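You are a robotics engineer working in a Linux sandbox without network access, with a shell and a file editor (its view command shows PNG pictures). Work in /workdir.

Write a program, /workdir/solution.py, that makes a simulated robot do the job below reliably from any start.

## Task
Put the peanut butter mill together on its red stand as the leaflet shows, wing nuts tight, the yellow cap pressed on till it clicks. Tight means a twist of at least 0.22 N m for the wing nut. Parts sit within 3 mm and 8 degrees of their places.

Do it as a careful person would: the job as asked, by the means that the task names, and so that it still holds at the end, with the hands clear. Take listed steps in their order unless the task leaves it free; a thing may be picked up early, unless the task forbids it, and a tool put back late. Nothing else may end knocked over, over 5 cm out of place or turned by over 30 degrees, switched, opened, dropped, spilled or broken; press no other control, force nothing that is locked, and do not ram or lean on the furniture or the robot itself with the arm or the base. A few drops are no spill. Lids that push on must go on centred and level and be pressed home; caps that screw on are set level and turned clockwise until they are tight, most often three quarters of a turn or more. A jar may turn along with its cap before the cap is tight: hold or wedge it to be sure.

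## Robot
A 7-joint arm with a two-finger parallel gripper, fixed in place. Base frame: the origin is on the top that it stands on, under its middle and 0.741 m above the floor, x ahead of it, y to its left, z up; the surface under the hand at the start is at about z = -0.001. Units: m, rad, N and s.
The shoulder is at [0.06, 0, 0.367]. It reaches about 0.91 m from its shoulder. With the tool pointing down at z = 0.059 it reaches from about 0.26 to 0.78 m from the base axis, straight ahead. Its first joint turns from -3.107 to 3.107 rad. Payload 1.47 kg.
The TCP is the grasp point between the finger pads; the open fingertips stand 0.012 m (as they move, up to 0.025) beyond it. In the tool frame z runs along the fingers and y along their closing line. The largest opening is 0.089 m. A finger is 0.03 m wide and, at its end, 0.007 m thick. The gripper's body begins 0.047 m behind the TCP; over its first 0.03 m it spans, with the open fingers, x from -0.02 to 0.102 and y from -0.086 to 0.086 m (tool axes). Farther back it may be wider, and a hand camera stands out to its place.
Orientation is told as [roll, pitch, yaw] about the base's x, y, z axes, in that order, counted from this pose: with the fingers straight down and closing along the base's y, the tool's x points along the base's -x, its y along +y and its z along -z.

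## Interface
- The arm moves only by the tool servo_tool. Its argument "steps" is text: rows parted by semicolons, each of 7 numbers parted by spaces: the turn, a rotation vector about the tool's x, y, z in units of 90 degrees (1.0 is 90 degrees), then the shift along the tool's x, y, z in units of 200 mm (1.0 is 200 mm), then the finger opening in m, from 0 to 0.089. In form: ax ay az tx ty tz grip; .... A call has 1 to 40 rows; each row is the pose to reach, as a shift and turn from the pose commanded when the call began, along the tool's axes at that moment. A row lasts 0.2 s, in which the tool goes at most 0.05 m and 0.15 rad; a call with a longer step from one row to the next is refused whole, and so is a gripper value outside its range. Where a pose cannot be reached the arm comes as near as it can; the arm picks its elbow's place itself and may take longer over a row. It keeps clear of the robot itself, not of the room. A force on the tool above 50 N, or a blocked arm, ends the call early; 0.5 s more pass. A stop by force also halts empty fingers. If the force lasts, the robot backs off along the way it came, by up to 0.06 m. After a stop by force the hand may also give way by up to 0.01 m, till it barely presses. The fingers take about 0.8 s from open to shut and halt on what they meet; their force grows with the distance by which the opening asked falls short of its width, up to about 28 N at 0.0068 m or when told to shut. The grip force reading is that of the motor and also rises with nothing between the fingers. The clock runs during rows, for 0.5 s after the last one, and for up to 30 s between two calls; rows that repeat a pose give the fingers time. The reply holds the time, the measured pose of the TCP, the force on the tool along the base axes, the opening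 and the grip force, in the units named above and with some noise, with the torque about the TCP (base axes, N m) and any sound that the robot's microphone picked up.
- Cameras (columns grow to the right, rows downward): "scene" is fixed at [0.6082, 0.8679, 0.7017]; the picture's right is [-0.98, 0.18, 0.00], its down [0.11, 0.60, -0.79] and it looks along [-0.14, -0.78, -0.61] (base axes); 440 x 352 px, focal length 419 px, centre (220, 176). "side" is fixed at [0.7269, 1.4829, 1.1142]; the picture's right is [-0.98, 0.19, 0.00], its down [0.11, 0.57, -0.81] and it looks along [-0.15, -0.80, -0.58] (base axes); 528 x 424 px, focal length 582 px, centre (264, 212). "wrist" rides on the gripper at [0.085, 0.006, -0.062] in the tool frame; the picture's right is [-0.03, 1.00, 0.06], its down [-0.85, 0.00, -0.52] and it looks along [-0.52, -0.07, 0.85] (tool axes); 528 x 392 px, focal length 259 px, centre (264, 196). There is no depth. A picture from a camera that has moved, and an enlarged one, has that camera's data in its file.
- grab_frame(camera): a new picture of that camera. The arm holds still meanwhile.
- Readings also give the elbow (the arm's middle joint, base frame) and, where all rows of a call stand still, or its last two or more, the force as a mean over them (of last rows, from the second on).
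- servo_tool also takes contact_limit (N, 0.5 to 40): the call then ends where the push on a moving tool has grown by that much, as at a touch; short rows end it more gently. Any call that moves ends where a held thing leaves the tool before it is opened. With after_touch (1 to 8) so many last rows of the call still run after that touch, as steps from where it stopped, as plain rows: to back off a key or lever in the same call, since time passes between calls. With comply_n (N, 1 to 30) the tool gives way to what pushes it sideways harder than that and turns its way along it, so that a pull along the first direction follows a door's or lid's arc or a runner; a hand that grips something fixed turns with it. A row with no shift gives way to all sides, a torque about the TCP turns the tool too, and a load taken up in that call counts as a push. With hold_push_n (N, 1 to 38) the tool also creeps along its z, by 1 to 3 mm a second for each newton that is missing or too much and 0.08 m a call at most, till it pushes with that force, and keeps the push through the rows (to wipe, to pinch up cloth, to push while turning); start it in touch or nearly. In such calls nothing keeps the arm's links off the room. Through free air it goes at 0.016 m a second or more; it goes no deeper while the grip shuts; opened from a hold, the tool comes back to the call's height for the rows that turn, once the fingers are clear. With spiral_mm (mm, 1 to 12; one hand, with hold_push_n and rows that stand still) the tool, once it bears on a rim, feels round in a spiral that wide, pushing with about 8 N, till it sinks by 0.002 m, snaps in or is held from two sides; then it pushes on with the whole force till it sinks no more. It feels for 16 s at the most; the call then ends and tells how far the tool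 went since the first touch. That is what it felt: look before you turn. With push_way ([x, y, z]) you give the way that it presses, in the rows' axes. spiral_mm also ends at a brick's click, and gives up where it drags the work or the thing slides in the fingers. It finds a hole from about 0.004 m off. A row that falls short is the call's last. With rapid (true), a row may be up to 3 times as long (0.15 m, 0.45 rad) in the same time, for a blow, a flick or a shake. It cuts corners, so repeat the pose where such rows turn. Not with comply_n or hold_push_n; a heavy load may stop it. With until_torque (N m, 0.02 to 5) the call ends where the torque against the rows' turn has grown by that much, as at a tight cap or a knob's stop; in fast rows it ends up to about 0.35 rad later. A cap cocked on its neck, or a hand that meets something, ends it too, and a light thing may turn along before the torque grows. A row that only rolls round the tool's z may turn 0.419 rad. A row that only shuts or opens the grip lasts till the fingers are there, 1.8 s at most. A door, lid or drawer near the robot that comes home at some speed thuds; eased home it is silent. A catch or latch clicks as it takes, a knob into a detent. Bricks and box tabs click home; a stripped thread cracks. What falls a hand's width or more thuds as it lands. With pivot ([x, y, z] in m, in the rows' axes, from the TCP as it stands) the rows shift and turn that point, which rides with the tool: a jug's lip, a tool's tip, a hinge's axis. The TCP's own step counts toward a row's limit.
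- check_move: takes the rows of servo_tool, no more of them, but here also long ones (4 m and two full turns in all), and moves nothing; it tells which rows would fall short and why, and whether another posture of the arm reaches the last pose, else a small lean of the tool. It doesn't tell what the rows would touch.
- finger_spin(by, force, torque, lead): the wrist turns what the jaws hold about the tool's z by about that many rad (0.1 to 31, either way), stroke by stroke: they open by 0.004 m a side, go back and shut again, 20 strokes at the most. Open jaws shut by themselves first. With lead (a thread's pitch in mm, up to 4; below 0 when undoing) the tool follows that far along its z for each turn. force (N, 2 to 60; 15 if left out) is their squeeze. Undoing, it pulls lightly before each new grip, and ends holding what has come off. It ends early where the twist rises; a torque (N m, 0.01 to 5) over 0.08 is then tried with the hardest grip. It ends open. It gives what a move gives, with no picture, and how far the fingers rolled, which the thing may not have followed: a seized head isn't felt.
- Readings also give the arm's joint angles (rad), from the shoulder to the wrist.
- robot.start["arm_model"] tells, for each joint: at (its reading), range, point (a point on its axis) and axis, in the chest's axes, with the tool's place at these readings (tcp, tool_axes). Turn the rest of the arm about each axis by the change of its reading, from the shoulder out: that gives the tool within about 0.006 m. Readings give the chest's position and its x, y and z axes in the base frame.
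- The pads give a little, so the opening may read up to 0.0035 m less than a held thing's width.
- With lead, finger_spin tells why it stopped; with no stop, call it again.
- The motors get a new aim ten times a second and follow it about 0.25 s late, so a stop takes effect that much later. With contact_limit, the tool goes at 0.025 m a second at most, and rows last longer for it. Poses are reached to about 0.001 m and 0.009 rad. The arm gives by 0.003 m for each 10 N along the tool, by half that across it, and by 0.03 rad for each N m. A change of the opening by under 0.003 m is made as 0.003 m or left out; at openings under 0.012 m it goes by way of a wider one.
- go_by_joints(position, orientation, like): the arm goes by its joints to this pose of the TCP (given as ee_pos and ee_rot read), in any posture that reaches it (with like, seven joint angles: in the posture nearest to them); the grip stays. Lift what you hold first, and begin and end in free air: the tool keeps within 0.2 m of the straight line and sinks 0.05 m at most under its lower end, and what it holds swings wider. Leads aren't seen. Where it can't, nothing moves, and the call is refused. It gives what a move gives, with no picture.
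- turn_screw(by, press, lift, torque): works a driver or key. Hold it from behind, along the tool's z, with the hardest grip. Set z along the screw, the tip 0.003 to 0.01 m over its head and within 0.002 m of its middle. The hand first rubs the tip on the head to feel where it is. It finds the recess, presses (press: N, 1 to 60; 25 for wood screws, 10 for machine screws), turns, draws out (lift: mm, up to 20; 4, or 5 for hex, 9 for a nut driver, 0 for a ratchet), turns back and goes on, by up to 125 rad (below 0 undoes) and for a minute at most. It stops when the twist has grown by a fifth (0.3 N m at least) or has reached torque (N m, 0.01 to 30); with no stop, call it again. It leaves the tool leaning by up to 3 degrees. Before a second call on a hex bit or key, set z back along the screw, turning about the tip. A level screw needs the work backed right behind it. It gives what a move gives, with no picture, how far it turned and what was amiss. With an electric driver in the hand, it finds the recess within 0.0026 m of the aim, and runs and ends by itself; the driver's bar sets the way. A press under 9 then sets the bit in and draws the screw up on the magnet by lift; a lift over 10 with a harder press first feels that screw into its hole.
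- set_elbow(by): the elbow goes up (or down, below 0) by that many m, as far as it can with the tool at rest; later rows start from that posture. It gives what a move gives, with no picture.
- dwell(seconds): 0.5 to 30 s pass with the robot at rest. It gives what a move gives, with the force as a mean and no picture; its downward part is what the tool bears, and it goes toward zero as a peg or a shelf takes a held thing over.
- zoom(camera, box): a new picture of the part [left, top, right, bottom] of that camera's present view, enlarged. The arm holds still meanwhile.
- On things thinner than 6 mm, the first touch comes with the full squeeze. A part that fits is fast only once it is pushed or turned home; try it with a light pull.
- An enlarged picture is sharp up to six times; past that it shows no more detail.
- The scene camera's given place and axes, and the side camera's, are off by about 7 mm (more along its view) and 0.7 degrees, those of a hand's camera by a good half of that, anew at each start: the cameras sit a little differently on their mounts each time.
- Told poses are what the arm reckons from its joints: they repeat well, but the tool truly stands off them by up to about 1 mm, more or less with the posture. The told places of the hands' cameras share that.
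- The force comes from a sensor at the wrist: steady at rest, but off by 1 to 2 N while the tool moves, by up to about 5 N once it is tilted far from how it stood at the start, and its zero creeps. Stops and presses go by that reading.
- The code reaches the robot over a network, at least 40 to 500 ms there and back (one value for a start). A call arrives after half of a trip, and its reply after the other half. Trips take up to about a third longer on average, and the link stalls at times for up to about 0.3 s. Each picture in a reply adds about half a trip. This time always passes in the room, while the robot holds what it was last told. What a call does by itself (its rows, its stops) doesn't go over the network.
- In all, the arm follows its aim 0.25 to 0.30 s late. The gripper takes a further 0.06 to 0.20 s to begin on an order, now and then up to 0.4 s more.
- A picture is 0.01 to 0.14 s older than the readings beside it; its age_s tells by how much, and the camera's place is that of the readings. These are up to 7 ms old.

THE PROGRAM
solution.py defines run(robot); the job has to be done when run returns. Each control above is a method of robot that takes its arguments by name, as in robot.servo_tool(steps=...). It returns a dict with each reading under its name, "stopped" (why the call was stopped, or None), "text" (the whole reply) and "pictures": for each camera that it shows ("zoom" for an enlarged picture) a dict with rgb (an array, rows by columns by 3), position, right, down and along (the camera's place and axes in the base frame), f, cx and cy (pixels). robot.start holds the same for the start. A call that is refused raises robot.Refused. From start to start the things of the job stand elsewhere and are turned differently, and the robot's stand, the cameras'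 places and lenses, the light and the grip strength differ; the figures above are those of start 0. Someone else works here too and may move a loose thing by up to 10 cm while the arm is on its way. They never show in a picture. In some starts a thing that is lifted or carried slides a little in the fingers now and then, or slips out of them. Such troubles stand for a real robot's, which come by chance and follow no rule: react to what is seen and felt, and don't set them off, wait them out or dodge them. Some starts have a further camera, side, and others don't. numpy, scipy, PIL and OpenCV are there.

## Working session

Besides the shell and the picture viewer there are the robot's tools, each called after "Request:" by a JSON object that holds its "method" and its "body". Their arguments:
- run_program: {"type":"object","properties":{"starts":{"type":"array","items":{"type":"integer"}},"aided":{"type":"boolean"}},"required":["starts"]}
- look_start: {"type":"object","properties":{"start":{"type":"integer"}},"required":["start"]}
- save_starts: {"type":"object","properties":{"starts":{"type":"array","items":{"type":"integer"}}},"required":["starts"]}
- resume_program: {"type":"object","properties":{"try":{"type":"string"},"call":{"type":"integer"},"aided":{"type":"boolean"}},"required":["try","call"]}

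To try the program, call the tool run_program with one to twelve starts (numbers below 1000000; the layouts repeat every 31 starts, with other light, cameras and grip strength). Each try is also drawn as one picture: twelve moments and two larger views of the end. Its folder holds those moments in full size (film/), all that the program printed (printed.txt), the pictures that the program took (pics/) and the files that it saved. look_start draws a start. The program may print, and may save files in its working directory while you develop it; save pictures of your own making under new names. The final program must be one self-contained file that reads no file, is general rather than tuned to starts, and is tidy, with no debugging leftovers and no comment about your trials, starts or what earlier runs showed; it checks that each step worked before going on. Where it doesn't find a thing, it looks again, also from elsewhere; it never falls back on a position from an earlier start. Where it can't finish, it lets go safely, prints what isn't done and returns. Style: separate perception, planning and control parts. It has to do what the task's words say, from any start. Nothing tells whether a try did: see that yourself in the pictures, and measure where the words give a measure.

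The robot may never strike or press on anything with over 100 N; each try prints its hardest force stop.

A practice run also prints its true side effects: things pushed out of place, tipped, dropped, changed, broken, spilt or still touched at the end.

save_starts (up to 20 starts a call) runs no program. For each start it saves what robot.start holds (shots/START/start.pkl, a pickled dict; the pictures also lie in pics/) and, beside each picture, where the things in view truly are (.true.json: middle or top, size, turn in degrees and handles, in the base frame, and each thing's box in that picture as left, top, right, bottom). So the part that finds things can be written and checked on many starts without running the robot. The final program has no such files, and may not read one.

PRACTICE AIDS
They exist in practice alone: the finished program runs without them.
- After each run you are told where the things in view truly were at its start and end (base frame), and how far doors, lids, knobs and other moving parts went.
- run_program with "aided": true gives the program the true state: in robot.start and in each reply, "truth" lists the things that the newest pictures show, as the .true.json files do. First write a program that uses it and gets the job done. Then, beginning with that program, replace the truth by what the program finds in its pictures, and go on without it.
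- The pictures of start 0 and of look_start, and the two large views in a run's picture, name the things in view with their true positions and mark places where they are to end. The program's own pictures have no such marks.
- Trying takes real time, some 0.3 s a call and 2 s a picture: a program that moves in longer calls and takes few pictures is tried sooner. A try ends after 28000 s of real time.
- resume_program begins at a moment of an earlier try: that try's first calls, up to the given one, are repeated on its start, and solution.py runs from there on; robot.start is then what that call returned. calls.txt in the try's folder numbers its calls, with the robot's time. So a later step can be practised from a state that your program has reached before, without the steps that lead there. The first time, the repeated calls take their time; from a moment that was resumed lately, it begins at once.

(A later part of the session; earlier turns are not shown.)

```bash
cd /workdir && cat src/30_view.py src/35_survey.py
```

```text
# =============================================================================
# Perception: pictures, and fitting shapes to their edges
# =============================================================================

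TONES = np.log(np.arange(256, dtype=np.float32) + 40)


class View:
    """A picture with the pose of its camera, and the hand as it stood then."""

    def __init__(self, picture, correction=Pose(), hand=None):
        axes = np.column_stack([picture[k] for k in ("right", "down", "along")])
        self.told = Pose(np.array(picture["position"], float), turn(turn_vector(axes)))
        self.pose = self.told @ correction
        self.rgb = np.ascontiguousarray(picture["rgb"])
        self.f = float(picture["f"])
        self.centre = np.array([picture["cx"], picture["cy"]]) - 0.5
        self.size = np.array(self.rgb.shape[1::-1])
        self.hand = hand

    def project(self, points):
        local = self.pose.local(points)
        return local[..., :2] / np.maximum(local[..., 2:], 1e-4) * self.f + self.centre

    def rays(self, pixels):
        flat = (np.asarray(pixels, float) - self.centre) / self.f
        return np.concatenate([flat, np.ones_like(flat[..., :1])], -1) @ self.pose.R.T

    def on_level(self, pixels, z):
        rays = self.rays(pixels)
        return self.pose.p + rays * (z - self.pose.p[2]) / np.minimum(rays[..., 2:], -1e-3)

    def shows(self, pixels, margin=2):
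        return ((pixels >= margin) & (pixels <= self.size - 1 - margin)).all(-1)

    def open_pixels(self, bodies=()):
        """A mask of the pixels that the hand and these bodies leave free."""
        mask = np.ones(self.size[::-1], np.uint8)
        for body in (self.hand, *bodies):
            for piece in body.shape.pieces:
                points = body.pose.apply(piece.skin * body.scale)
                points = points[self.pose.local(points)[:, 2] > 0.015]
                if len(points):
                    hull = cv2.convexHull(self.project(points).astype(np.int32))
                    cv2.fillConvexPoly(mask, hull, 0)
                    cv2.polylines(mask, [hull], True, 0, int(5 * MM / self.pixel_size(points.mean(0))) + 2)
        return mask

    def pixel_size(self, point):
        return max(self.pose.local(point)[2], 0.02) / self.f

    @lru_cache(maxsize=16)
    def smooth(self, sigma):
        """The blurred picture, with its dark tones spread out."""
        return cv2.GaussianBlur(cv2.LUT(self.rgb, TONES), (0, 0), sigma)

    @lru_cache(maxsize=28)
    def grain(self, sigma):
        """Per pixel the doubled angle of its edge, as a vector up to 1 long for a clear edge."""
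        gx, gy = (cv2.Sobel(self.smooth(sigma), cv2.CV_32F, *d, scale=0.125) for d in ((1, 0), (0, 1)))
        xx, yy, xy = (cv2.transform(product, np.ones((1, 3))) for product in (gx * gx, gy * gy, gx * gy))
        floor = 5 * float(np.median((xx + yy)[::3, ::3])) + 1e-6
        return cv2.merge([part / (xx + yy + floor) for part in (xx - yy, 2 * xy)]), floor


def sample(image, pixels):
    """The image's values at these pixels."""
    flat = pixels.reshape(-1, 2).astype(np.float32)
    grid = np.resize(flat, (len(flat) // 1024 + 1, 1024, 2))
    values = cv2.remap(image, grid, None, cv2.INTER_LINEAR, borderMode=cv2.BORDER_REPLICATE)
    return values.reshape(-1, *image.shape[2:])[:len(flat)].reshape(pixels.shape[:-1] + image.shape[2:])


@dataclass
class Outline:
    """The edge points of a body that a view shows; share is what others leave of them."""
    points: np.ndarray
    pixels: np.ndarray
    normals: np.ndarray
    weights: np.ndarray
    share: float

    def doubled(self):
        nx, ny = self.normals.T
        return np.c_[nx * nx - ny * ny, 2 * nx * ny]


def outline(body, view, others=()):
    eye = view.pose.p
    points, tangents = body.edges(eye)
    weights = norm(np.cross(tangents, unit(points - eye)))
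    own = ~body.hides(points, eye) & (weights > 0.15)
    points, tangents, weights = points[own], tangents[own], weights[own]
    pixels = view.project(points)
    seen = view.shows(pixels)
    for other in (*others, view.hand):
        if other is not None and seen.any() and other.may_hide(body, eye):
            seen[seen] = ~other.hides(points[seen], eye)
    along = unit(view.project(points + tangents * 0.1 * MM) - pixels)[seen]
    return Outline(points[seen], pixels[seen], along[:, ::-1] * [1, -1], weights[seen],
                   weights[seen].sum() / max(weights.sum(), 1e-9))


def support(body, views, others=(), sigma=1.0):
    """How well the pictures' edges bear out the body (up to 1), and how much of it is in view."""
    total = weight = share = 0.0
    for view in views:
        line = outline(body, view, others)
        share += line.share / len(views)
        if len(line.points):
            steps = np.array([-1.0, 0.0, 1.0])[:, None, None] * line.normals
            agreement = (sample(view.grain(sigma)[0], line.pixels + steps) * line.doubled()).sum(-1)
            total += agreement.max(0) @ line.weights
            weight += line.weights.sum()
    return total / (weight + 3), share


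def colour(body, views, others=()):
    """The body's lightness against its surroundings, and its warmth (red over blue)."""
    found = []
    for view in views:
        points = body.skin
        seen = view.shows(view.project(points))
        for other in (body, view.hand, *others):
            seen &= ~other.hides(points, view.pose.p)
        if seen.sum() > 5:
            around = body.middle + 2 * body.radius * towards(circle(24))
            own, ground = (np.median(sample(view.smooth(0.5), view.project(p)), 0)
                           for p in (0.85 * points[seen] + 0.15 * body.middle, around))
            found.append((own[:2].mean() - ground[:2].mean(), own[0] - own[2]))
    return np.mean(found, 0) if found else np.zeros(2)


def edge_offsets(view, line, reach):
    """For each outline point: how far off (pixels) the nearest clear edge is, and how clear."""
    sigma = 0.8 if reach < 5 else 1.5
    steps = np.arange(-np.ceil(reach) - 1.5, np.ceil(reach) + 1.75, 0.5)
    across = line.pixels[:, None] + steps[None, :, None] * line.normals[:, None]
    along = (line.normals[:, ::-1] * [1, -1])[:, None]
    tones = sum(sample(view.smooth(sigma), across + k * along) for k in (-1.5, 0, 1.5)) / 3
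    slope = norm(tones[:, 2:] - tones[:, :-2])
    before, here, after = slope[:, :-2], slope[:, 1:-1], slope[:, 2:]
    clear = here ** 2 / (here ** 2 + view.grain(sigma)[1])
    merit = np.where((here >= before) & (here >= after),
                     clear * here ** 0.3 * np.exp(-(steps[2:-2] / reach) ** 2), 0)
    pick = np.arange(len(merit)), merit.argmax(1)
    bend = np.maximum(2 * here[pick] - before[pick] - after[pick], 1e-9)
    offsets = steps[2:-2][pick[1]] + np.clip(0.25 * (after[pick] - before[pick]) / bend, -0.5, 0.5)
    return offsets, np.where(merit[pick] > 0, clear[pick], 0)


FREEDOMS = ("x", "y", "z", "roll", "pitch", "yaw", "scale")


def refine(body, views, others=(), reach=2 * MM, axes=np.eye(3), **spreads):
    """Fits a body to the edges near its outline.

    The keywords name what may change (FREEDOMS, along and about the given axes) and
    by how much it is expected to.
    """
    free = [FREEDOMS.index(name) for name in spreads]
    prior = 1 / np.array(list(spreads.values())) ** 2
    moved = np.zeros(len(free))
    for narrowing in (1, 1, 0.6, 0.4, 0.2, 0, 0):
        matrix, vector, middle = np.diag(prior), -prior * moved, body.middle
        for view in views:
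            line = outline(body, view, others)
            if len(line.points) < 5:
                continue
            pixels = np.clip(narrowing * reach / view.pixel_size(middle), 1.5, 25)
            offsets, clear = edge_offsets(view, line, pixels)
            local = view.pose.local(line.points)
            inward = -(line.normals * local[:, :2]).sum(1) / local[:, 2]
            pull = np.c_[line.normals, inward] @ view.pose.R.T * (view.f / local[:, 2:])
            lever = line.points - middle
            rates = np.c_[pull @ axes, np.cross(lever, pull) @ axes, (lever * pull).sum(1)][:, free]
            weights = 0.3 * line.weights * clear / (1 + (offsets / (0.4 * pixels)) ** 2)
            matrix = matrix + rates.T @ (weights[:, None] * rates)
            vector = vector + rates.T @ (weights * offsets)
        step = np.zeros(7)
        step[free] = np.linalg.solve(matrix, vector)
        moved += step[free]
        pose = body.pose.turned(axes @ step[3:6], middle)
        pose = pose.shifted(axes @ step[:3] + step[6] * (pose.p - middle))
        body = Body(body.shape, pose, body.scale * (1 + step[6]))
    return body


def scan(bodies, views, reach, grain, others=(), plane=(X, Y), keep=1):
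    """Slides each body over a plane and gives the best-fitting (score, body) pairs.

    The grain is the coarseness of the search, as a length.
    """
    steps = np.arange(-reach, reach + grain / 4, grain / 2)
    shifts = (steps[:, None, None] * plane[0] + steps[None, :, None] * plane[1]).reshape(-1, 3)
    shifts = shifts[norm(shifts) <= reach]
    middle, layers = bodies[0].middle, []
    for view in views:
        wanted = 0.6 * grain / view.pixel_size(middle)
        sigma = min((1.0, 1.5, 2.2, 3.3, 5.0), key=lambda s: abs(np.log(s / wanted)))
        stride = max(1, int(sigma))
        half = int(1.3 * reach / view.pixel_size(middle) / stride) + 2
        padded = np.pad(view.grain(sigma)[0][::stride, ::stride], ((half,) * 2, (half,) * 2, (0, 0)))
        layers.append((view, stride, half, padded))
    found = []
    for body in bodies:
        total, weight = np.zeros(len(shifts)), 3.0
        for view, stride, half, padded in layers:
            line = outline(body, view, others)
            if len(line.points) < 5:
                continue
            cells = np.round(line.pixels / stride).astype(int)
            cells = np.minimum(cells, (view.size - 1) // stride)
            (u0, v0), (u1, v1) = cells.min(0), cells.max(0) + 1
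            pattern = np.zeros((v1 - v0, u1 - u0, 2), np.float32)
            np.add.at(pattern, (cells[:, 1] - v0, cells[:, 0] - u0),
                      line.doubled() * line.weights[:, None])
            scores = cv2.matchTemplate(padded[v0:v1 + 2 * half, u0:u1 + 2 * half], pattern,
                                       cv2.TM_CCORR)
            anchor = line.points.mean(0)
            total += sample(scores, (view.project(anchor + shifts) - view.project(anchor)) / stride + half)
            weight += line.weights.sum()
        best = total.argmax()
        found.append((total[best] / weight, body.at(body.pose.shifted(shifts[best]))))
    return sorted(found, key=lambda pair: -pair[0])[:keep]


# =============================================================================
# Perception: the survey of the table
# =============================================================================

class Chart:
    """A square grid on a level plane."""

    def __init__(self, middle, half, cell):
        self.corner, self.cell, self.count = middle - half * (X + Y), cell, int(2 * half / cell)

    def points(self, cells):
        return self.corner + np.asarray(cells, float) @ [X, Y] * self.cell

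    def cells(self, points):
        return (points - self.corner)[..., :2] / self.cell

    def draw(self, view, image):
        """An image of that view as it falls on the plane."""
        lens = np.array([[view.f, 0, view.centre[0]], [0, view.f, view.centre[1]], Z])
        plane = np.column_stack([X * self.cell, Y * self.cell, self.corner - view.pose.p])
        return cv2.warpPerspective(image, lens @ view.pose.R.T @ plane, (self.count,) * 2,
                                   flags=cv2.INTER_LINEAR | cv2.WARP_INVERSE_MAP)

    def peaks(self, image, apart, least):
        """The places of the image's peaks, highest first."""
        image = image.astype(np.float32)
        while image.max() > least:
            cell = cv2.minMaxLoc(image)[3]
            yield self.points(cell)
            cv2.circle(image, cell, int(apart / self.cell), least - 1, -1)


def find_stand(views, near):
    """The stand, from the reddest places that the views show, or None."""
    chart = Chart(near * [1, 1, 0] + 0.07 * Z, 0.6, 5 * MM)
    red = seen = 0
    for view in views:
        mask = chart.draw(view, view.open_pixels())
        red, seen = red + mask * (chart.draw(view, view.smooth(2.2)) @ [1, -1, 0]), seen + mask
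    red = cv2.blur(red / np.maximum(seen, 1), (19, 19))
    for place in itertools.islice(chart.peaks(red, 0.08, 0.1), 4):
        guesses = [Body(STAND, Pose(place - 0.075 * Z, turn(Z * yaw)), 0.96) for yaw in circle(30)]
        fits = [refine(body, views, reach=8 * MM, x=0.02, y=0.02, z=0.003, yaw=0.2, scale=0.03)
                for _, body in scan(guesses, views, 0.05, 6 * MM, keep=4)]
        score, stand = max(((support(fit, views)[0], fit) for fit in fits), key=lambda pair: pair[0])
        if score > 0.35:
            return stand
    return None


def grain_matches(views, chart):
    """Pairs of views, with the pixels at which both show the same spots of the table's grain."""
    grid = np.array(list(itertools.product(range(20, chart.count - 20, 32), repeat=2)), np.float32)
    maps = []
    for view in views:
        tones = chart.draw(view, view.smooth(0.5).mean(2))
        detail = tones - cv2.GaussianBlur(tones, (0, 0), 4)
        detail /= np.sqrt(cv2.GaussianBlur(detail ** 2, (0, 0), 4)) + 1e-3
        free = sample(cv2.erode(chart.draw(view, view.open_pixels()), np.ones((35, 35))), grid) > 0
        maps.append((view, np.clip(128 + 40 * detail, 0, 255).astype(np.uint8), free))
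    for (a, map_a, free_a), (b, map_b, free_b) in itertools.combinations(maps, 2):
        cells = grid[free_a & free_b]
        if len(cells) < 10:
            continue
        moved, found, error = cv2.calcOpticalFlowPyrLK(map_a, map_b, cells, None, winSize=(31, 31), maxLevel=2)
        good = (found.ravel() > 0) & (error.ravel() < 22)
        if good.sum() >= 5:
            yield a, a.project(chart.points(cells[good])), b, b.project(chart.points(moved[good]))


def calibrate(views, middle, table_z=None):
    """The camera's offset from its told pose, and the table's height, at which the views agree."""
    def adopt(numbers):
        correction = Pose(numbers[:3], turn(numbers[3:6]))
        for view in views:
            view.pose = view.told @ correction
        return correction, numbers[6] if table_z is None else table_z

    def misfit(numbers):
        z = adopt(numbers)[1]
        gaps = [(a.on_level(in_a, z) - b.on_level(in_b, z))[:, :2].ravel() for a, in_a, b, in_b in matches]
        return np.concatenate([*gaps, 0.03 * numbers]) / MM

    numbers = np.zeros(7)
    for cell, tolerance in ((4 * MM, 2.0), (2.5 * MM, 0.6), (1.5 * MM, 0.3), (1.5 * MM, 0.3)):
        matches = list(grain_matches(views, Chart(np.r_[middle[:2], adopt(numbers)[1]], 0.45, cell)))
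        numbers = least_squares(misfit, numbers, loss="cauchy", f_scale=tolerance, x_scale=MM).x
    return adopt(numbers)


def find_leaflet(views, stand):
    """The leaflet, which stands behind the stand and faces it, or None."""
    best = 0.4, None
    for x, y in itertools.product((0, -0.12, 0.12, -0.24, 0.24), (0.34, 0.46)):
        place = stand.pose.apply(x * X + y * Y)
        guesses = [Body(LEAFLET, Pose(place, turn(Z * (stand.pose.yaw + yaw))), scale)
                   for yaw in np.arange(-0.2, 0.21, 0.05) for scale in (0.94, 1.0, 1.06)]
        for _, guess in scan(guesses, views, 0.09, 12 * MM, keep=3):
            fit = refine(guess, views, reach=0.02, x=0.05, y=0.05, yaw=0.2, scale=0.1)
            best = max(best, (support(fit, views)[0], fit), key=lambda pair: pair[0])
        if best[0] > 0.75:
            break
    return best[1]


def middle_value(layers):
    """The median of the layers where they are not NaN, and 0 where all are."""
    layers = np.sort(layers, 0)
    count = np.isfinite(layers).sum(0, keepdims=True)
    pair = [np.take_along_axis(layers, np.maximum(count - k, 0) // 2, 0)[0] for k in (0, 1)]
    return np.nan_to_num(sum(pair) / 2)


def find_table_edge(views, stand, fixed):
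    """The corners of the wooden top round the stand."""
    chart = Chart(stand.pose.p, 0.8, 5 * MM)
    warmth = middle_value([np.where(chart.draw(view, view.open_pixels(fixed)),
                                    chart.draw(view, view.smooth(1.5)) @ [1, 0, -1], np.nan) for view in views])
    near = slice(chart.count // 2 - 40, chart.count // 2 + 40)
    wood = np.uint8(warmth > 0.65 * np.percentile(warmth[near, near], 60))
    labels = cv2.connectedComponents(cv2.morphologyEx(wood, cv2.MORPH_OPEN, np.ones((13, 13))))[1]
    top = labels == np.bincount(labels[near, near].ravel())[1:].argmax() + 1
    return chart.points(cv2.boxPoints(cv2.minAreaRect(cv2.findNonZero(np.uint8(top)))))


class TableMap:
    """The table's colours, scaled so that bare wood varies by about 1, where no known body covers it."""

    def __init__(self, views, chart, corners, known):
        top = np.zeros((chart.count,) * 2, np.uint8)
        cv2.fillConvexPoly(top, np.int32(chart.cells(corners)), 1)
        layers = [np.full((*top.shape, 3), np.nan, np.float32)]
        for view in views:
            mask = cv2.erode(top & chart.draw(view, view.open_pixels(known)), None) > 0
            if mask.sum() > 500:
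                tones = chart.draw(view, view.smooth(0.5))
                layers.append(np.where(mask[..., None], tones - np.median(tones[mask], 0), np.nan))
        self.chart, self.seen = chart, np.isfinite(layers).any(0)[..., 0]
        colours = middle_value(layers)[tuple(distance_transform_edt(~self.seen, return_indices=True)[1])]
        wood = (colours - cv2.blur(colours, (21, 21)))[self.seen][::3]
        for _ in range(6):
            spread = wood.T @ wood / (len(wood) + 1) + 0.01 ** 2 * np.eye(3) + 0.04 ** 2
            whiten = np.linalg.cholesky(np.linalg.inv(spread))
            wood = wood[norm(wood @ whiten) < 3]
        self.colours = np.uint8(np.clip(128 + 4 * colours @ whiten, 0, 255))

    def spots(self, radius):
        """Places where a patch of about that radius stands out, the clearest first."""
        cells = radius / self.chart.cell
        around = cv2.medianBlur(self.colours, int(2 * cells) * 2 + 1)
        contrast = np.minimum(norm(np.float32(self.colours) - around) / 4, 6) * self.seen
        return self.chart.peaks(cv2.GaussianBlur(contrast, (0, 0), 0.3 * cells), 1.1 * radius, 1.6)


def clearest(views, place, others, count=4):
    """The views that show a place from nearest, one for each camera position."""
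    ring = place + 0.01 * Z + 0.015 * towards(circle(6))
    chosen = []
    for view in sorted(views, key=lambda v: (round(norm(v.pose.p - place), 2), norm(v.project(place) - v.size / 2))):
        if len(chosen) < count and all(norm(view.pose.p - v.pose.p) > 0.02 for v in chosen):
            seen = view.shows(view.project(ring), 10)
            for body in (view.hand, *others):
                seen = seen & ~body.hides(ring, view.pose.p) if seen.any() else seen
            if seen.sum() >= 4:
                chosen.append(view)
    return chosen


def likeness(kind, body, views, others):
    """How much the pictures look like that kind of thing in the body's place (up to 1)."""
    score, share = support(body, views, others)
    seen = colour(body, views, others)
    off = np.abs(seen - np.clip(seen, *np.transpose([kind.lightness, kind.warmth]))).sum()
    return score * min(1.0, share / 0.35) - min(0.4, 2 * off)


def best_fit(kind, guesses, views, others, reach, grain):
    """The likeness and the body of the best guess, once slid over the table and refined."""
    rolling = {"pitch": 0.1} if kind.period and abs(guesses[0].pose.tilt - np.pi / 2) < 0.1 else {}
    fits = [refine(guess, views, others, 1.5 * grain, turn(Z * guess.pose.yaw), x=0.01, y=0.01, yaw=0.3, **rolling)
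            for _, guess in scan(guesses, views, reach, grain, others, keep=2)]
    return max(((likeness(kind, fit, views, others), fit) for fit in fits), key=lambda pair: pair[0])


SEEN, SURE = 0.5, 0.72


@dataclass(eq=False)
class Part:
    """A loose thing; its body is None while its place is not known."""
    kind: Kind
    body: Body = None
    fitted: bool = False
    lost_at: list = field(default_factory=list)


class Scene:
    """What is known of the table and of the things on it."""

    def __init__(self, stand, leaflet, views):
        self.stand, self.scale, self.table_z = stand, stand.scale, stand.pose.p[2]
        self.fixed = [stand, leaflet, Body(ROBOT_BASE, Pose())]
        self.wall = Body(WALL, leaflet.pose)
        self.corners = find_table_edge(views, stand, self.fixed)
        self.parts = [Part(kind) for kind in KINDS for _ in range(kind.count)]

    def bodies(self, *but):
        return self.fixed + [part.body for part in self.parts if part.body and part not in but]

    def of_kind(self, kind):
        return [part for part in self.parts if part.kind is kind]

    def missing(self, *kinds):
        return [part for part in self.parts if part.kind in kinds and not part.body]

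    def match(self, kind, tilt, place, views, others, reach):
        radius = kind.shape.radius
        grain = np.clip(0.08 * radius, 1.5 * MM, 5 * MM)
        period = kind.period if tilt % 180 == 0 else 2 * np.pi
        count = 3 if period == HEX else max(1, int(np.ceil(period * radius / grain / 2.5)))
        guesses = [kind.resting(place, turn(Z * yaw) @ turn(X * np.radians(tilt)), self.scale)
                   for yaw in circle(count, period)]
        return best_fit(kind, guesses, views, others, reach, grain)

    def identify(self, coarse, fine, middle, half, fallen):
        """Looks for the missing parts in a square of the table; if fallen, on any of their faces."""
        chart = Chart(np.r_[middle[:2], self.table_z], half, 2 * MM)
        for kinds, radius, reach, tries in (((UPPER, HOPPER, PLATE, BLOCK), 0.045, 0.04, 6),
                                            ((CRANK, SPINDLE), 0.022, 0.075, 12),
                                            ((WORM, BUSH, RING, NUT, CAP, SPACER, SPRING), 0.013, 0.018, 14)):
            self.spot_spindle(fine)
            parts, finds = self.missing(*kinds), []
            if not parts:
                continue
            spots = TableMap(coarse, chart, self.corners, self.bodies()).spots(radius)
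            for place in itertools.islice(spots, tries + 2 * len(parts)):
                views = clearest(fine, place, self.bodies())
                if not views or not self.missing(*kinds) or self.is_taken(place):
                    continue
                here = [(*self.match(kind, tilt, place, views, self.bodies(), reach), kind) for kind in kinds
                        if self.missing(kind) for tilt in kind.tilts[:None if fallen else 1]]
                self.assign(here, SURE)
                finds += here
            self.assign(finds, SEEN)

    def is_taken(self, place):
        return any(norm((part.body.skin - place)[:, :2]).min() < 6 * MM for part in self.parts
                   if part.body and not part.fitted)

    def assign(self, finds, least):
        for score, body, kind in sorted(finds, key=lambda find: -find[0]):
            for part in self.missing(kind)[:1]:
                doubted = any(norm(place - body.middle) < 0.012 for place in part.lost_at)
                if score > (SURE if doubted else least) and not any(body.overlaps(b) for b in self.bodies()):
                    part.body = body

    def spot_spindle(self, views):
        """Looks for the missing spindle in its block."""
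        block = self.of_kind(BLOCK)[0].body
        for part in self.missing(SPINDLE) if block else ():
            views = clearest(views, block.point(0, 0, 90), self.fixed)
            guesses = [Body(SPINDLE.shape, Pose(block.point(0, 0, 5), turn(Z * yaw)), self.scale)
                       for yaw in circle(4, HEX)]
            if views:
                score, body = best_fit(SPINDLE, guesses, views, self.bodies(), 3 * MM, 1.5 * MM)
                part.body = body if score > 0.4 else None

    def forget(self, part):
        if part.body:
            part.lost_at.append(part.body.middle)
        part.body = None

    def refit(self, part, view):
        """Corrects a loose part's pose from a close picture; forgets the part if it is not there."""
        kind, body, others = part.kind, part.body, self.bodies(part)
        yaws = circle(8, HEX) - HEX / 2 if kind.period == HEX and body.pose.tilt < 0.1 else [0]
        yaws = (0, -0.35, 0.35) if kind is NUT else yaws
        guesses = [body.at(body.pose @ Pose(R=turn(Z * yaw))) for yaw in yaws]
        score, fit = best_fit(kind, guesses, [view], others, 7 * MM, 1 * MM)
        for tilt in kind.tilts if score < SURE else ():
            rival = self.match(kind, tilt, np.r_[body.middle[:2], self.table_z], [view], others, 0.015)
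            if rival[0] > max(SEEN, score + 0.05):
                score, fit = rival
        if score > 0.4:
            part.body = fit
        else:
            self.forget(part)
        return part.body is not None

    def review(self, views):
        """Forgets the loose parts that the views show to be gone."""
        for part in self.parts:
            near = part.body and not part.fitted and clearest(views, part.body.middle, self.bodies(part))
            if near and support(part.body, near, self.bodies(part))[1] > 0.5:
                if best_fit(part.kind, [part.body], near, self.bodies(part), 3 * MM, 1.5 * MM)[0] < 0.35:
                    self.forget(part)

    def fit_over(self, part, seat, views, heights=(0,)):
        """The likeness and the body of a part that is about its seat, or by any of these heights over it."""
        yaws = circle(12, np.pi) if part.kind is NUT else (0, 0.2, -0.2) if part.kind is UPPER else (0,)
        sags = (0, 0.035, 0.07, 0.1) if part.kind is CRANK else (0,)
        guesses = [seat.at(seat.pose @ Pose(height * Z, turn(Z * yaw + Y * sag)))
                   for yaw, sag, height in itertools.product(yaws, sags, heights)]
        return best_fit(part.kind, guesses, views, self.bodies(part), 6 * MM, 1 * MM)

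    def spot_seated(self, part, seat, views):
        """Looks whether a part that was let go on its seat is there."""
        score, body = self.fit_over(part, seat, views)
        shift, angle = seat.pose.apart(body.pose)
        part.body = body if score > 0.4 else seat
        part.fitted = score > 0.4 and shift < 5 * MM and (part.kind is not UPPER or angle < 0.05)
        if score <= 0.4:
            self.forget(part)

    def spot_threaded(self, part, seat, rise, views):
        """Looks for a missing part on its way down to its seat, which is that long."""
        views = clearest(views, seat.middle + 0.01 * Z, self.fixed)
        score, body = self.fit_over(part, seat, views, np.arange(0, rise + 1 * MM, 2 * MM)) if views else (0, None)
        if score > 0.58:
            part.body = body
            if body.pose.p[2] < seat.pose.p[2] + 3 * MM:
                self.spot_seated(part, seat, views)
```

```bash
cd /workdir && cat src/37_inhand.py src/50_plan.py
```

```text
# =============================================================================
# Perception: the part in the hand, and its place on the mill
# =============================================================================

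def level_axes(tool):
    """Towards the camera's side, along the closing line, and up."""
    across = unit(tool.R[:, 1] * [1, 1, 0])
    return np.column_stack([np.cross(across, Z), across, Z])


def locate_held(body, view, others):
    """Where the picture shows a held part that should be as the body is, or None.

    The part may have stayed as it was, slid between the pads, or swung about the closing line.
    """
    axes, pads = level_axes(view.hand.pose), view.hand.pose.apply(0.02 * Z)

    def settle(guess, pitch):
        for _ in range(3):
            guess = refine(guess, [view], others, 1 * MM, axes, x=5 * MM, y=1 * MM, z=5 * MM, pitch=pitch, yaw=0.1)
        return support(guess, [view], others)[0], guess

    def best_of(angles, pitch):
        guesses = [body.at(body.pose.turned(axes[:, 1] * angle, pads)) for angle in angles]
        guesses = [guess for _, guess in scan(guesses, [view], 0.012, 0.8 * MM, others, axes.T[::2], keep=2)]
        return max((settle(guess, pitch) for guess in (fit, *guesses)), key=lambda pair: pair[0])

    fit = refine(body, [view], others, 1.5 * MM, axes, x=1 * MM, y=1 * MM, yaw=0.1)
    score = support(fit, [view], others)[0]
    slid_score, slid = best_of([0], 0.001)
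    if slid_score > score + 0.03 or slid_score > score and abs(slid.middle[2] - fit.middle[2]) > 2 * MM:
        score, fit = slid_score, slid
    swung_score, swung = best_of(np.linspace(-0.3, 0.3, 13) if score > 0.5 else np.linspace(-0.9, 0.9, 31), 0.1)
    if swung_score > score + 0.06:
        score, fit = swung_score, swung
    return fit if score > 0.4 else None


def locate_host(host, view, others):
    """By how much the picture shows the stand or the spindle to be off its known place."""
    guesses = host, scan([host], [view], 3.5 * MM, 0.6 * MM, others)[0][1]
    fits = [refine(guess, [view], others, 1.2 * MM, x=1 * MM, y=1 * MM) for guess in guesses]
    scores = [support(fit, [view], others)[0] - 20 * norm(fit.pose.p - host.pose.p) for fit in fits]
    return (fits[np.argmax(scores)].pose.p - host.pose.p) * (max(scores) > 0.45)


# =============================================================================
# Planning: the arm's reach, the hand's room, routes and grasps
# =============================================================================

class ArmModel:
    """Forward and inverse kinematics from the model that the robot tells."""

    def __init__(self, start):
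        model = start["arm_model"]
        chest = Pose(np.array(start["chest position"]),
                     turn(turn_vector(np.array(start["chest axes"]).T)))
        self.home = np.array(model["at"])
        self.low, self.high = np.array(model["range"]).T + [[0.06], [-0.06]]
        self.low[3] = 0.52
        self.low[6] += 0.12
        self.high[6] -= 0.12
        self.points = chest.apply(np.array(model["point"]))
        self.axes = unit(np.array(model["axis"]) @ chest.R.T)
        self.tool = chest @ Pose(np.array(model["tcp"]),
                                 turn(turn_vector(np.array(model["tool_axes"]).T)))
        self.shoulder = self.points[0]

    def forward(self, joints):
        """The tool's pose, and a point on each joint's axis and that axis."""
        link, points, axes = Pose(), [], []
        for point, axis, angle in zip(self.points, self.axes, joints - self.home):
            points.append(link.apply(point))
            axes.append(link.R @ axis)
            rotation = turn(axis * angle)
            link = link @ Pose(point - rotation @ point, rotation)
        return link @ self.tool, np.array(points), np.array(axes)

    def bearing(self, point):
        return heading(point - self.shoulder)

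    def span(self, point):
        return norm((point - self.shoulder)[..., :2])

    def awkwardness(self, joints):
        """Grows from 0 to 1 as a joint nears its limit or the wrist straightens."""
        slack = min((joints - self.low).min(), (self.high - joints).min(), abs(joints[5]))
        return max(0.0, 1 - slack / 0.3)

    def solve(self, pose, seed=None):
        """Joint angles for the pose, with the elbow up and little twist in the arm, or None."""
        wrist = pose.p - 0.25 * pose.R[:, 2]
        if norm(wrist - self.shoulder) > 0.725:
            return None
        bearing = self.bearing(wrist)
        joints = np.array([bearing, 0.2, 0, 1.8, 0, 0.9, wrap(bearing - heading(pose.R[:, 1]) - np.pi / 2)]
                          if seed is None else seed, float)
        twist = np.array([0, 0, 1.0, 0, 0.6, 0, 0])
        for round_ in range(40):
            tool, points, axes = self.forward(joints)
            error = np.r_[pose.p - tool.p, 0.3 * cv2.Rodrigues(pose.R @ tool.R.T)[0].ravel()]
            if round_ > 8 * (seed is None) and np.abs(error).max() < 1e-4:
                break
            rates = np.vstack([np.cross(axes, tool.p - points).T, 0.3 * axes.T])
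            ease = -0.7 * twist * joints * (round_ < 8)
            step = ease + rates.T @ np.linalg.solve(rates @ rates.T + 1e-5 * np.eye(6), error - rates @ ease)
            joints += step / max(1.0, np.abs(step).max() / 0.4)
        else:
            return None
        if seed is None:
            joints[6] = wrap(joints[6])
        return joints if self.allows(joints, points) else None

    def allows(self, joints, points):
        return ((joints > self.low) & (joints < self.high)).all() and norm((points[3] - CAMERA_POST)[:2]) > 0.11


PAD_HALF = 16 * MM
FULL_OPENING = 89 * MM


def fingertip(opening):
    """How far the fingertips stand beyond the TCP."""
    return np.interp(opening / MM, (0, 10, 20, 30, 40, 55, 70, 89),
                     (24.4, 25.2, 25.4, 25.1, 24.2, 22.1, 18.7, 12.1)) * MM


@lru_cache(maxsize=None)
def finger_boxes(opening_mm):
    """The fingers and their links as boxes in the tool frame (mm)."""
    y, tip = opening_mm / 2, fingertip(opening_mm * MM) / MM
    one = [(-16, 16, y, y + 7.5, tip - 41, tip), (-9, 9, y + 7, y + 15, tip - 45, tip - 8),
           (-14.5, 14.5, min(y + 4, 22), y + 19, -50, tip - 40), (-7, 7, y + 17, y + 35, -70, tip - 46),
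           (-7, 7, y + 30, min(y + 52, 87), -95, tip - 58)]
    return np.array(one + [(x0, x1, -y1, -y0, z0, z1) for x0, x1, y0, y1, z0, z1 in one])


@lru_cache(maxsize=None)
def finger_shape(opening_mm):
    return Shape(*(box(*b, step=20) for b in finger_boxes(opening_mm)), box(-26, 26, -53, 53, -90, -47, step=20))


class Room:
    """Tells how much room the hand, the arm and a held thing have among some bodies."""

    def __init__(self, bodies, table_z, camera):
        self.points = np.vstack([b.skin for b in bodies])
        self.tree = cKDTree(self.points)
        self.table_z = table_z
        x, y, z = camera.apply(-16 * MM * Z) / MM
        self.bulk = np.array([(-26, 26, -53, 53, -85, -47), (-37, 37, -53, 53, -150, -85),
                              (-58, -33, -18, 18, -121, -82), (30, x, y - 12, y + 12, -130, z - 5),
                              (x - 19, x + 19, y - 17, y + 17, z - 19, z + 19), (-44, 44, -58, 58, -300, -150)])

    def for_hand(self, tool, opening, enough=0.03):
        """The least gap round the hand; its bulk counts as a little bigger."""
        fingers = finger_boxes(round(opening / MM))
        boxes = np.vstack([fingers, self.bulk]) * MM
        spare = np.r_[np.zeros(len(fingers)), np.full(len(self.bulk), 3 * MM)]
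        middles, halves = (boxes[:, ::2] + boxes[:, 1::2]) / 2, (boxes[:, 1::2] - boxes[:, ::2]) / 2
        centres = tool.apply(middles)
        over_table = centres[:, 2] - halves @ np.abs(tool.R[2]) - self.table_z
        if over_table.min() < 0:
            return over_table.min()
        gap = min(enough, (over_table - spare)[len(fingers):].min())
        nearest = self.tree.query(centres, distance_upper_bound=0.25)[0] - norm(halves) - spare
        for k in np.argsort(nearest):
            if nearest[k] > gap or gap < 0:
                break
            near = self.tree.query_ball_point(centres[k], norm(halves[k]) + gap + spare[k] + 1e-6)
            out = np.abs(tool.local(self.points[near]) - middles[k]) - halves[k]
            gap = min(gap, (norm(np.maximum(out, 0)) + np.minimum(out.max(1), 0)).min() - spare[k])
        return gap

    def for_points(self, points, enough=0.03):
        return min(enough, self.tree.query(points, distance_upper_bound=enough)[0].min())

    def for_arm(self, joint_points, enough=0.03):
        thickness = 0.075
        return self.for_points(np.linspace(joint_points[3], joint_points[5], 8), enough + thickness) - thickness


def even_legs(model, a, b, tipping, depth=4):
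    """Postures from a on to b between which the tool does not dip, nor tip by more than that; or None."""
    first, last = model.forward(a)[0], model.forward(b)[0]

    def evened(share):
        tool = model.forward(a + share * (b - a))[0]
        up = unit(first.R[2] + share * (last.R[2] - first.R[2]))
        height = max(tool.p[2], first.p[2] + share * (last.p[2] - first.p[2]))
        pose = Pose(np.r_[tool.p[:2], height], between(tool.R @ up, Z) @ tool.R)
        return pose, max(np.divide(tool.apart(pose), (0.04, tipping)))

    if max(evened(share)[1] for share in (0.25, 0.5, 0.75)) < 1:
        return [b]
    halfway = model.solve(evened(0.5)[0], (a + b) / 2) if depth else None
    before = halfway is not None and even_legs(model, a, halfway, tipping, depth - 1)
    after = before and even_legs(model, halfway, b, tipping, depth - 1)
    return before + after if after else None


def plan_route(model, room, start, goal, opening, load=None):
    """Postures that lead from start to goal in straight joint moves through free air, or None.

    The load is a held body, placed in the tool frame; it is kept as steady as the way allows.
    """
    def gap(joints):
        tool, points, _ = model.forward(joints)
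        gaps = [room.for_hand(tool, opening), room.for_arm(points),
                tool.apply(fingertip(opening) * Z)[2] - room.table_z]
        if load is not None:
            skin = tool.apply(load.skin[::5])
            gaps += [room.for_points(skin), skin[:, 2].min() - room.table_z]
        return min(gaps)

    def detours(joints):
        tool = model.forward(joints)[0]
        inner = model.shoulder + 0.42 * towards(model.bearing(tool.p))
        places = [np.r_[(tool.p + inner)[:2] / 2, 0.33], np.r_[inner[:2], 0.47], tool.p + 0.1 * Z, tool.p + 0.22 * Z,
                  *(tool.p + 0.06 * Z + 0.06 * towards(circle(6)))]
        options = [model.solve(Pose(place, tool.R), joints) for place in places]
        options.append(model.solve(Pose(places[1], leaning(model.bearing(tool.p), 0.4))))
        return [option for option in options if option is not None and gap(option) > 0.01]

    def length(a, b):
        return np.abs(b - a) @ [0.6, 0.6, 0.4, 0.5, 0.25, 0.3, 0.15]

    @lru_cache(maxsize=None)
    def free_legs(a, b, tipping, margin):
        legs = even_legs(model, nodes[a], nodes[b], tipping) or ([nodes[b]] if tipping > 1 else [])
        postures = [p + share * (q - p) for p, q in zip([nodes[a], *legs], legs)
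                    for share in spaced(length(p, q), 0.035, 2)]
        for k in np.argsort(np.arange(len(postures)) % 4):
            need = min(margin, 0.7 * gaps[a] + 0.002 * k, 0.7 * gaps[b] + 0.002 * (len(postures) - 1 - k))
            if gap(postures[k]) < need:
                return []
        return legs

    nodes = np.array([start, goal, *detours(start), *detours(goal)])
    gaps = [gap(node) for node in nodes]
    for tipping, margin in ((0.12, 0.025), (0.12, 0.012), (0.3, 0.012), (3, 0.006)):
        costs = 0.2 + length(nodes[:, None], nodes)
        while (onward := dijkstra(costs, indices=1, return_predecessors=True)[1])[0] >= 0:
            node, route = 0, []
            while node != 1 and (legs := free_legs(node, onward[node], tipping if load else 3, margin)):
                node, route = onward[node], route + legs
            if node == 1:
                return route
            costs[node, onward[node]] = costs[onward[node], node] = np.inf
    return None
```

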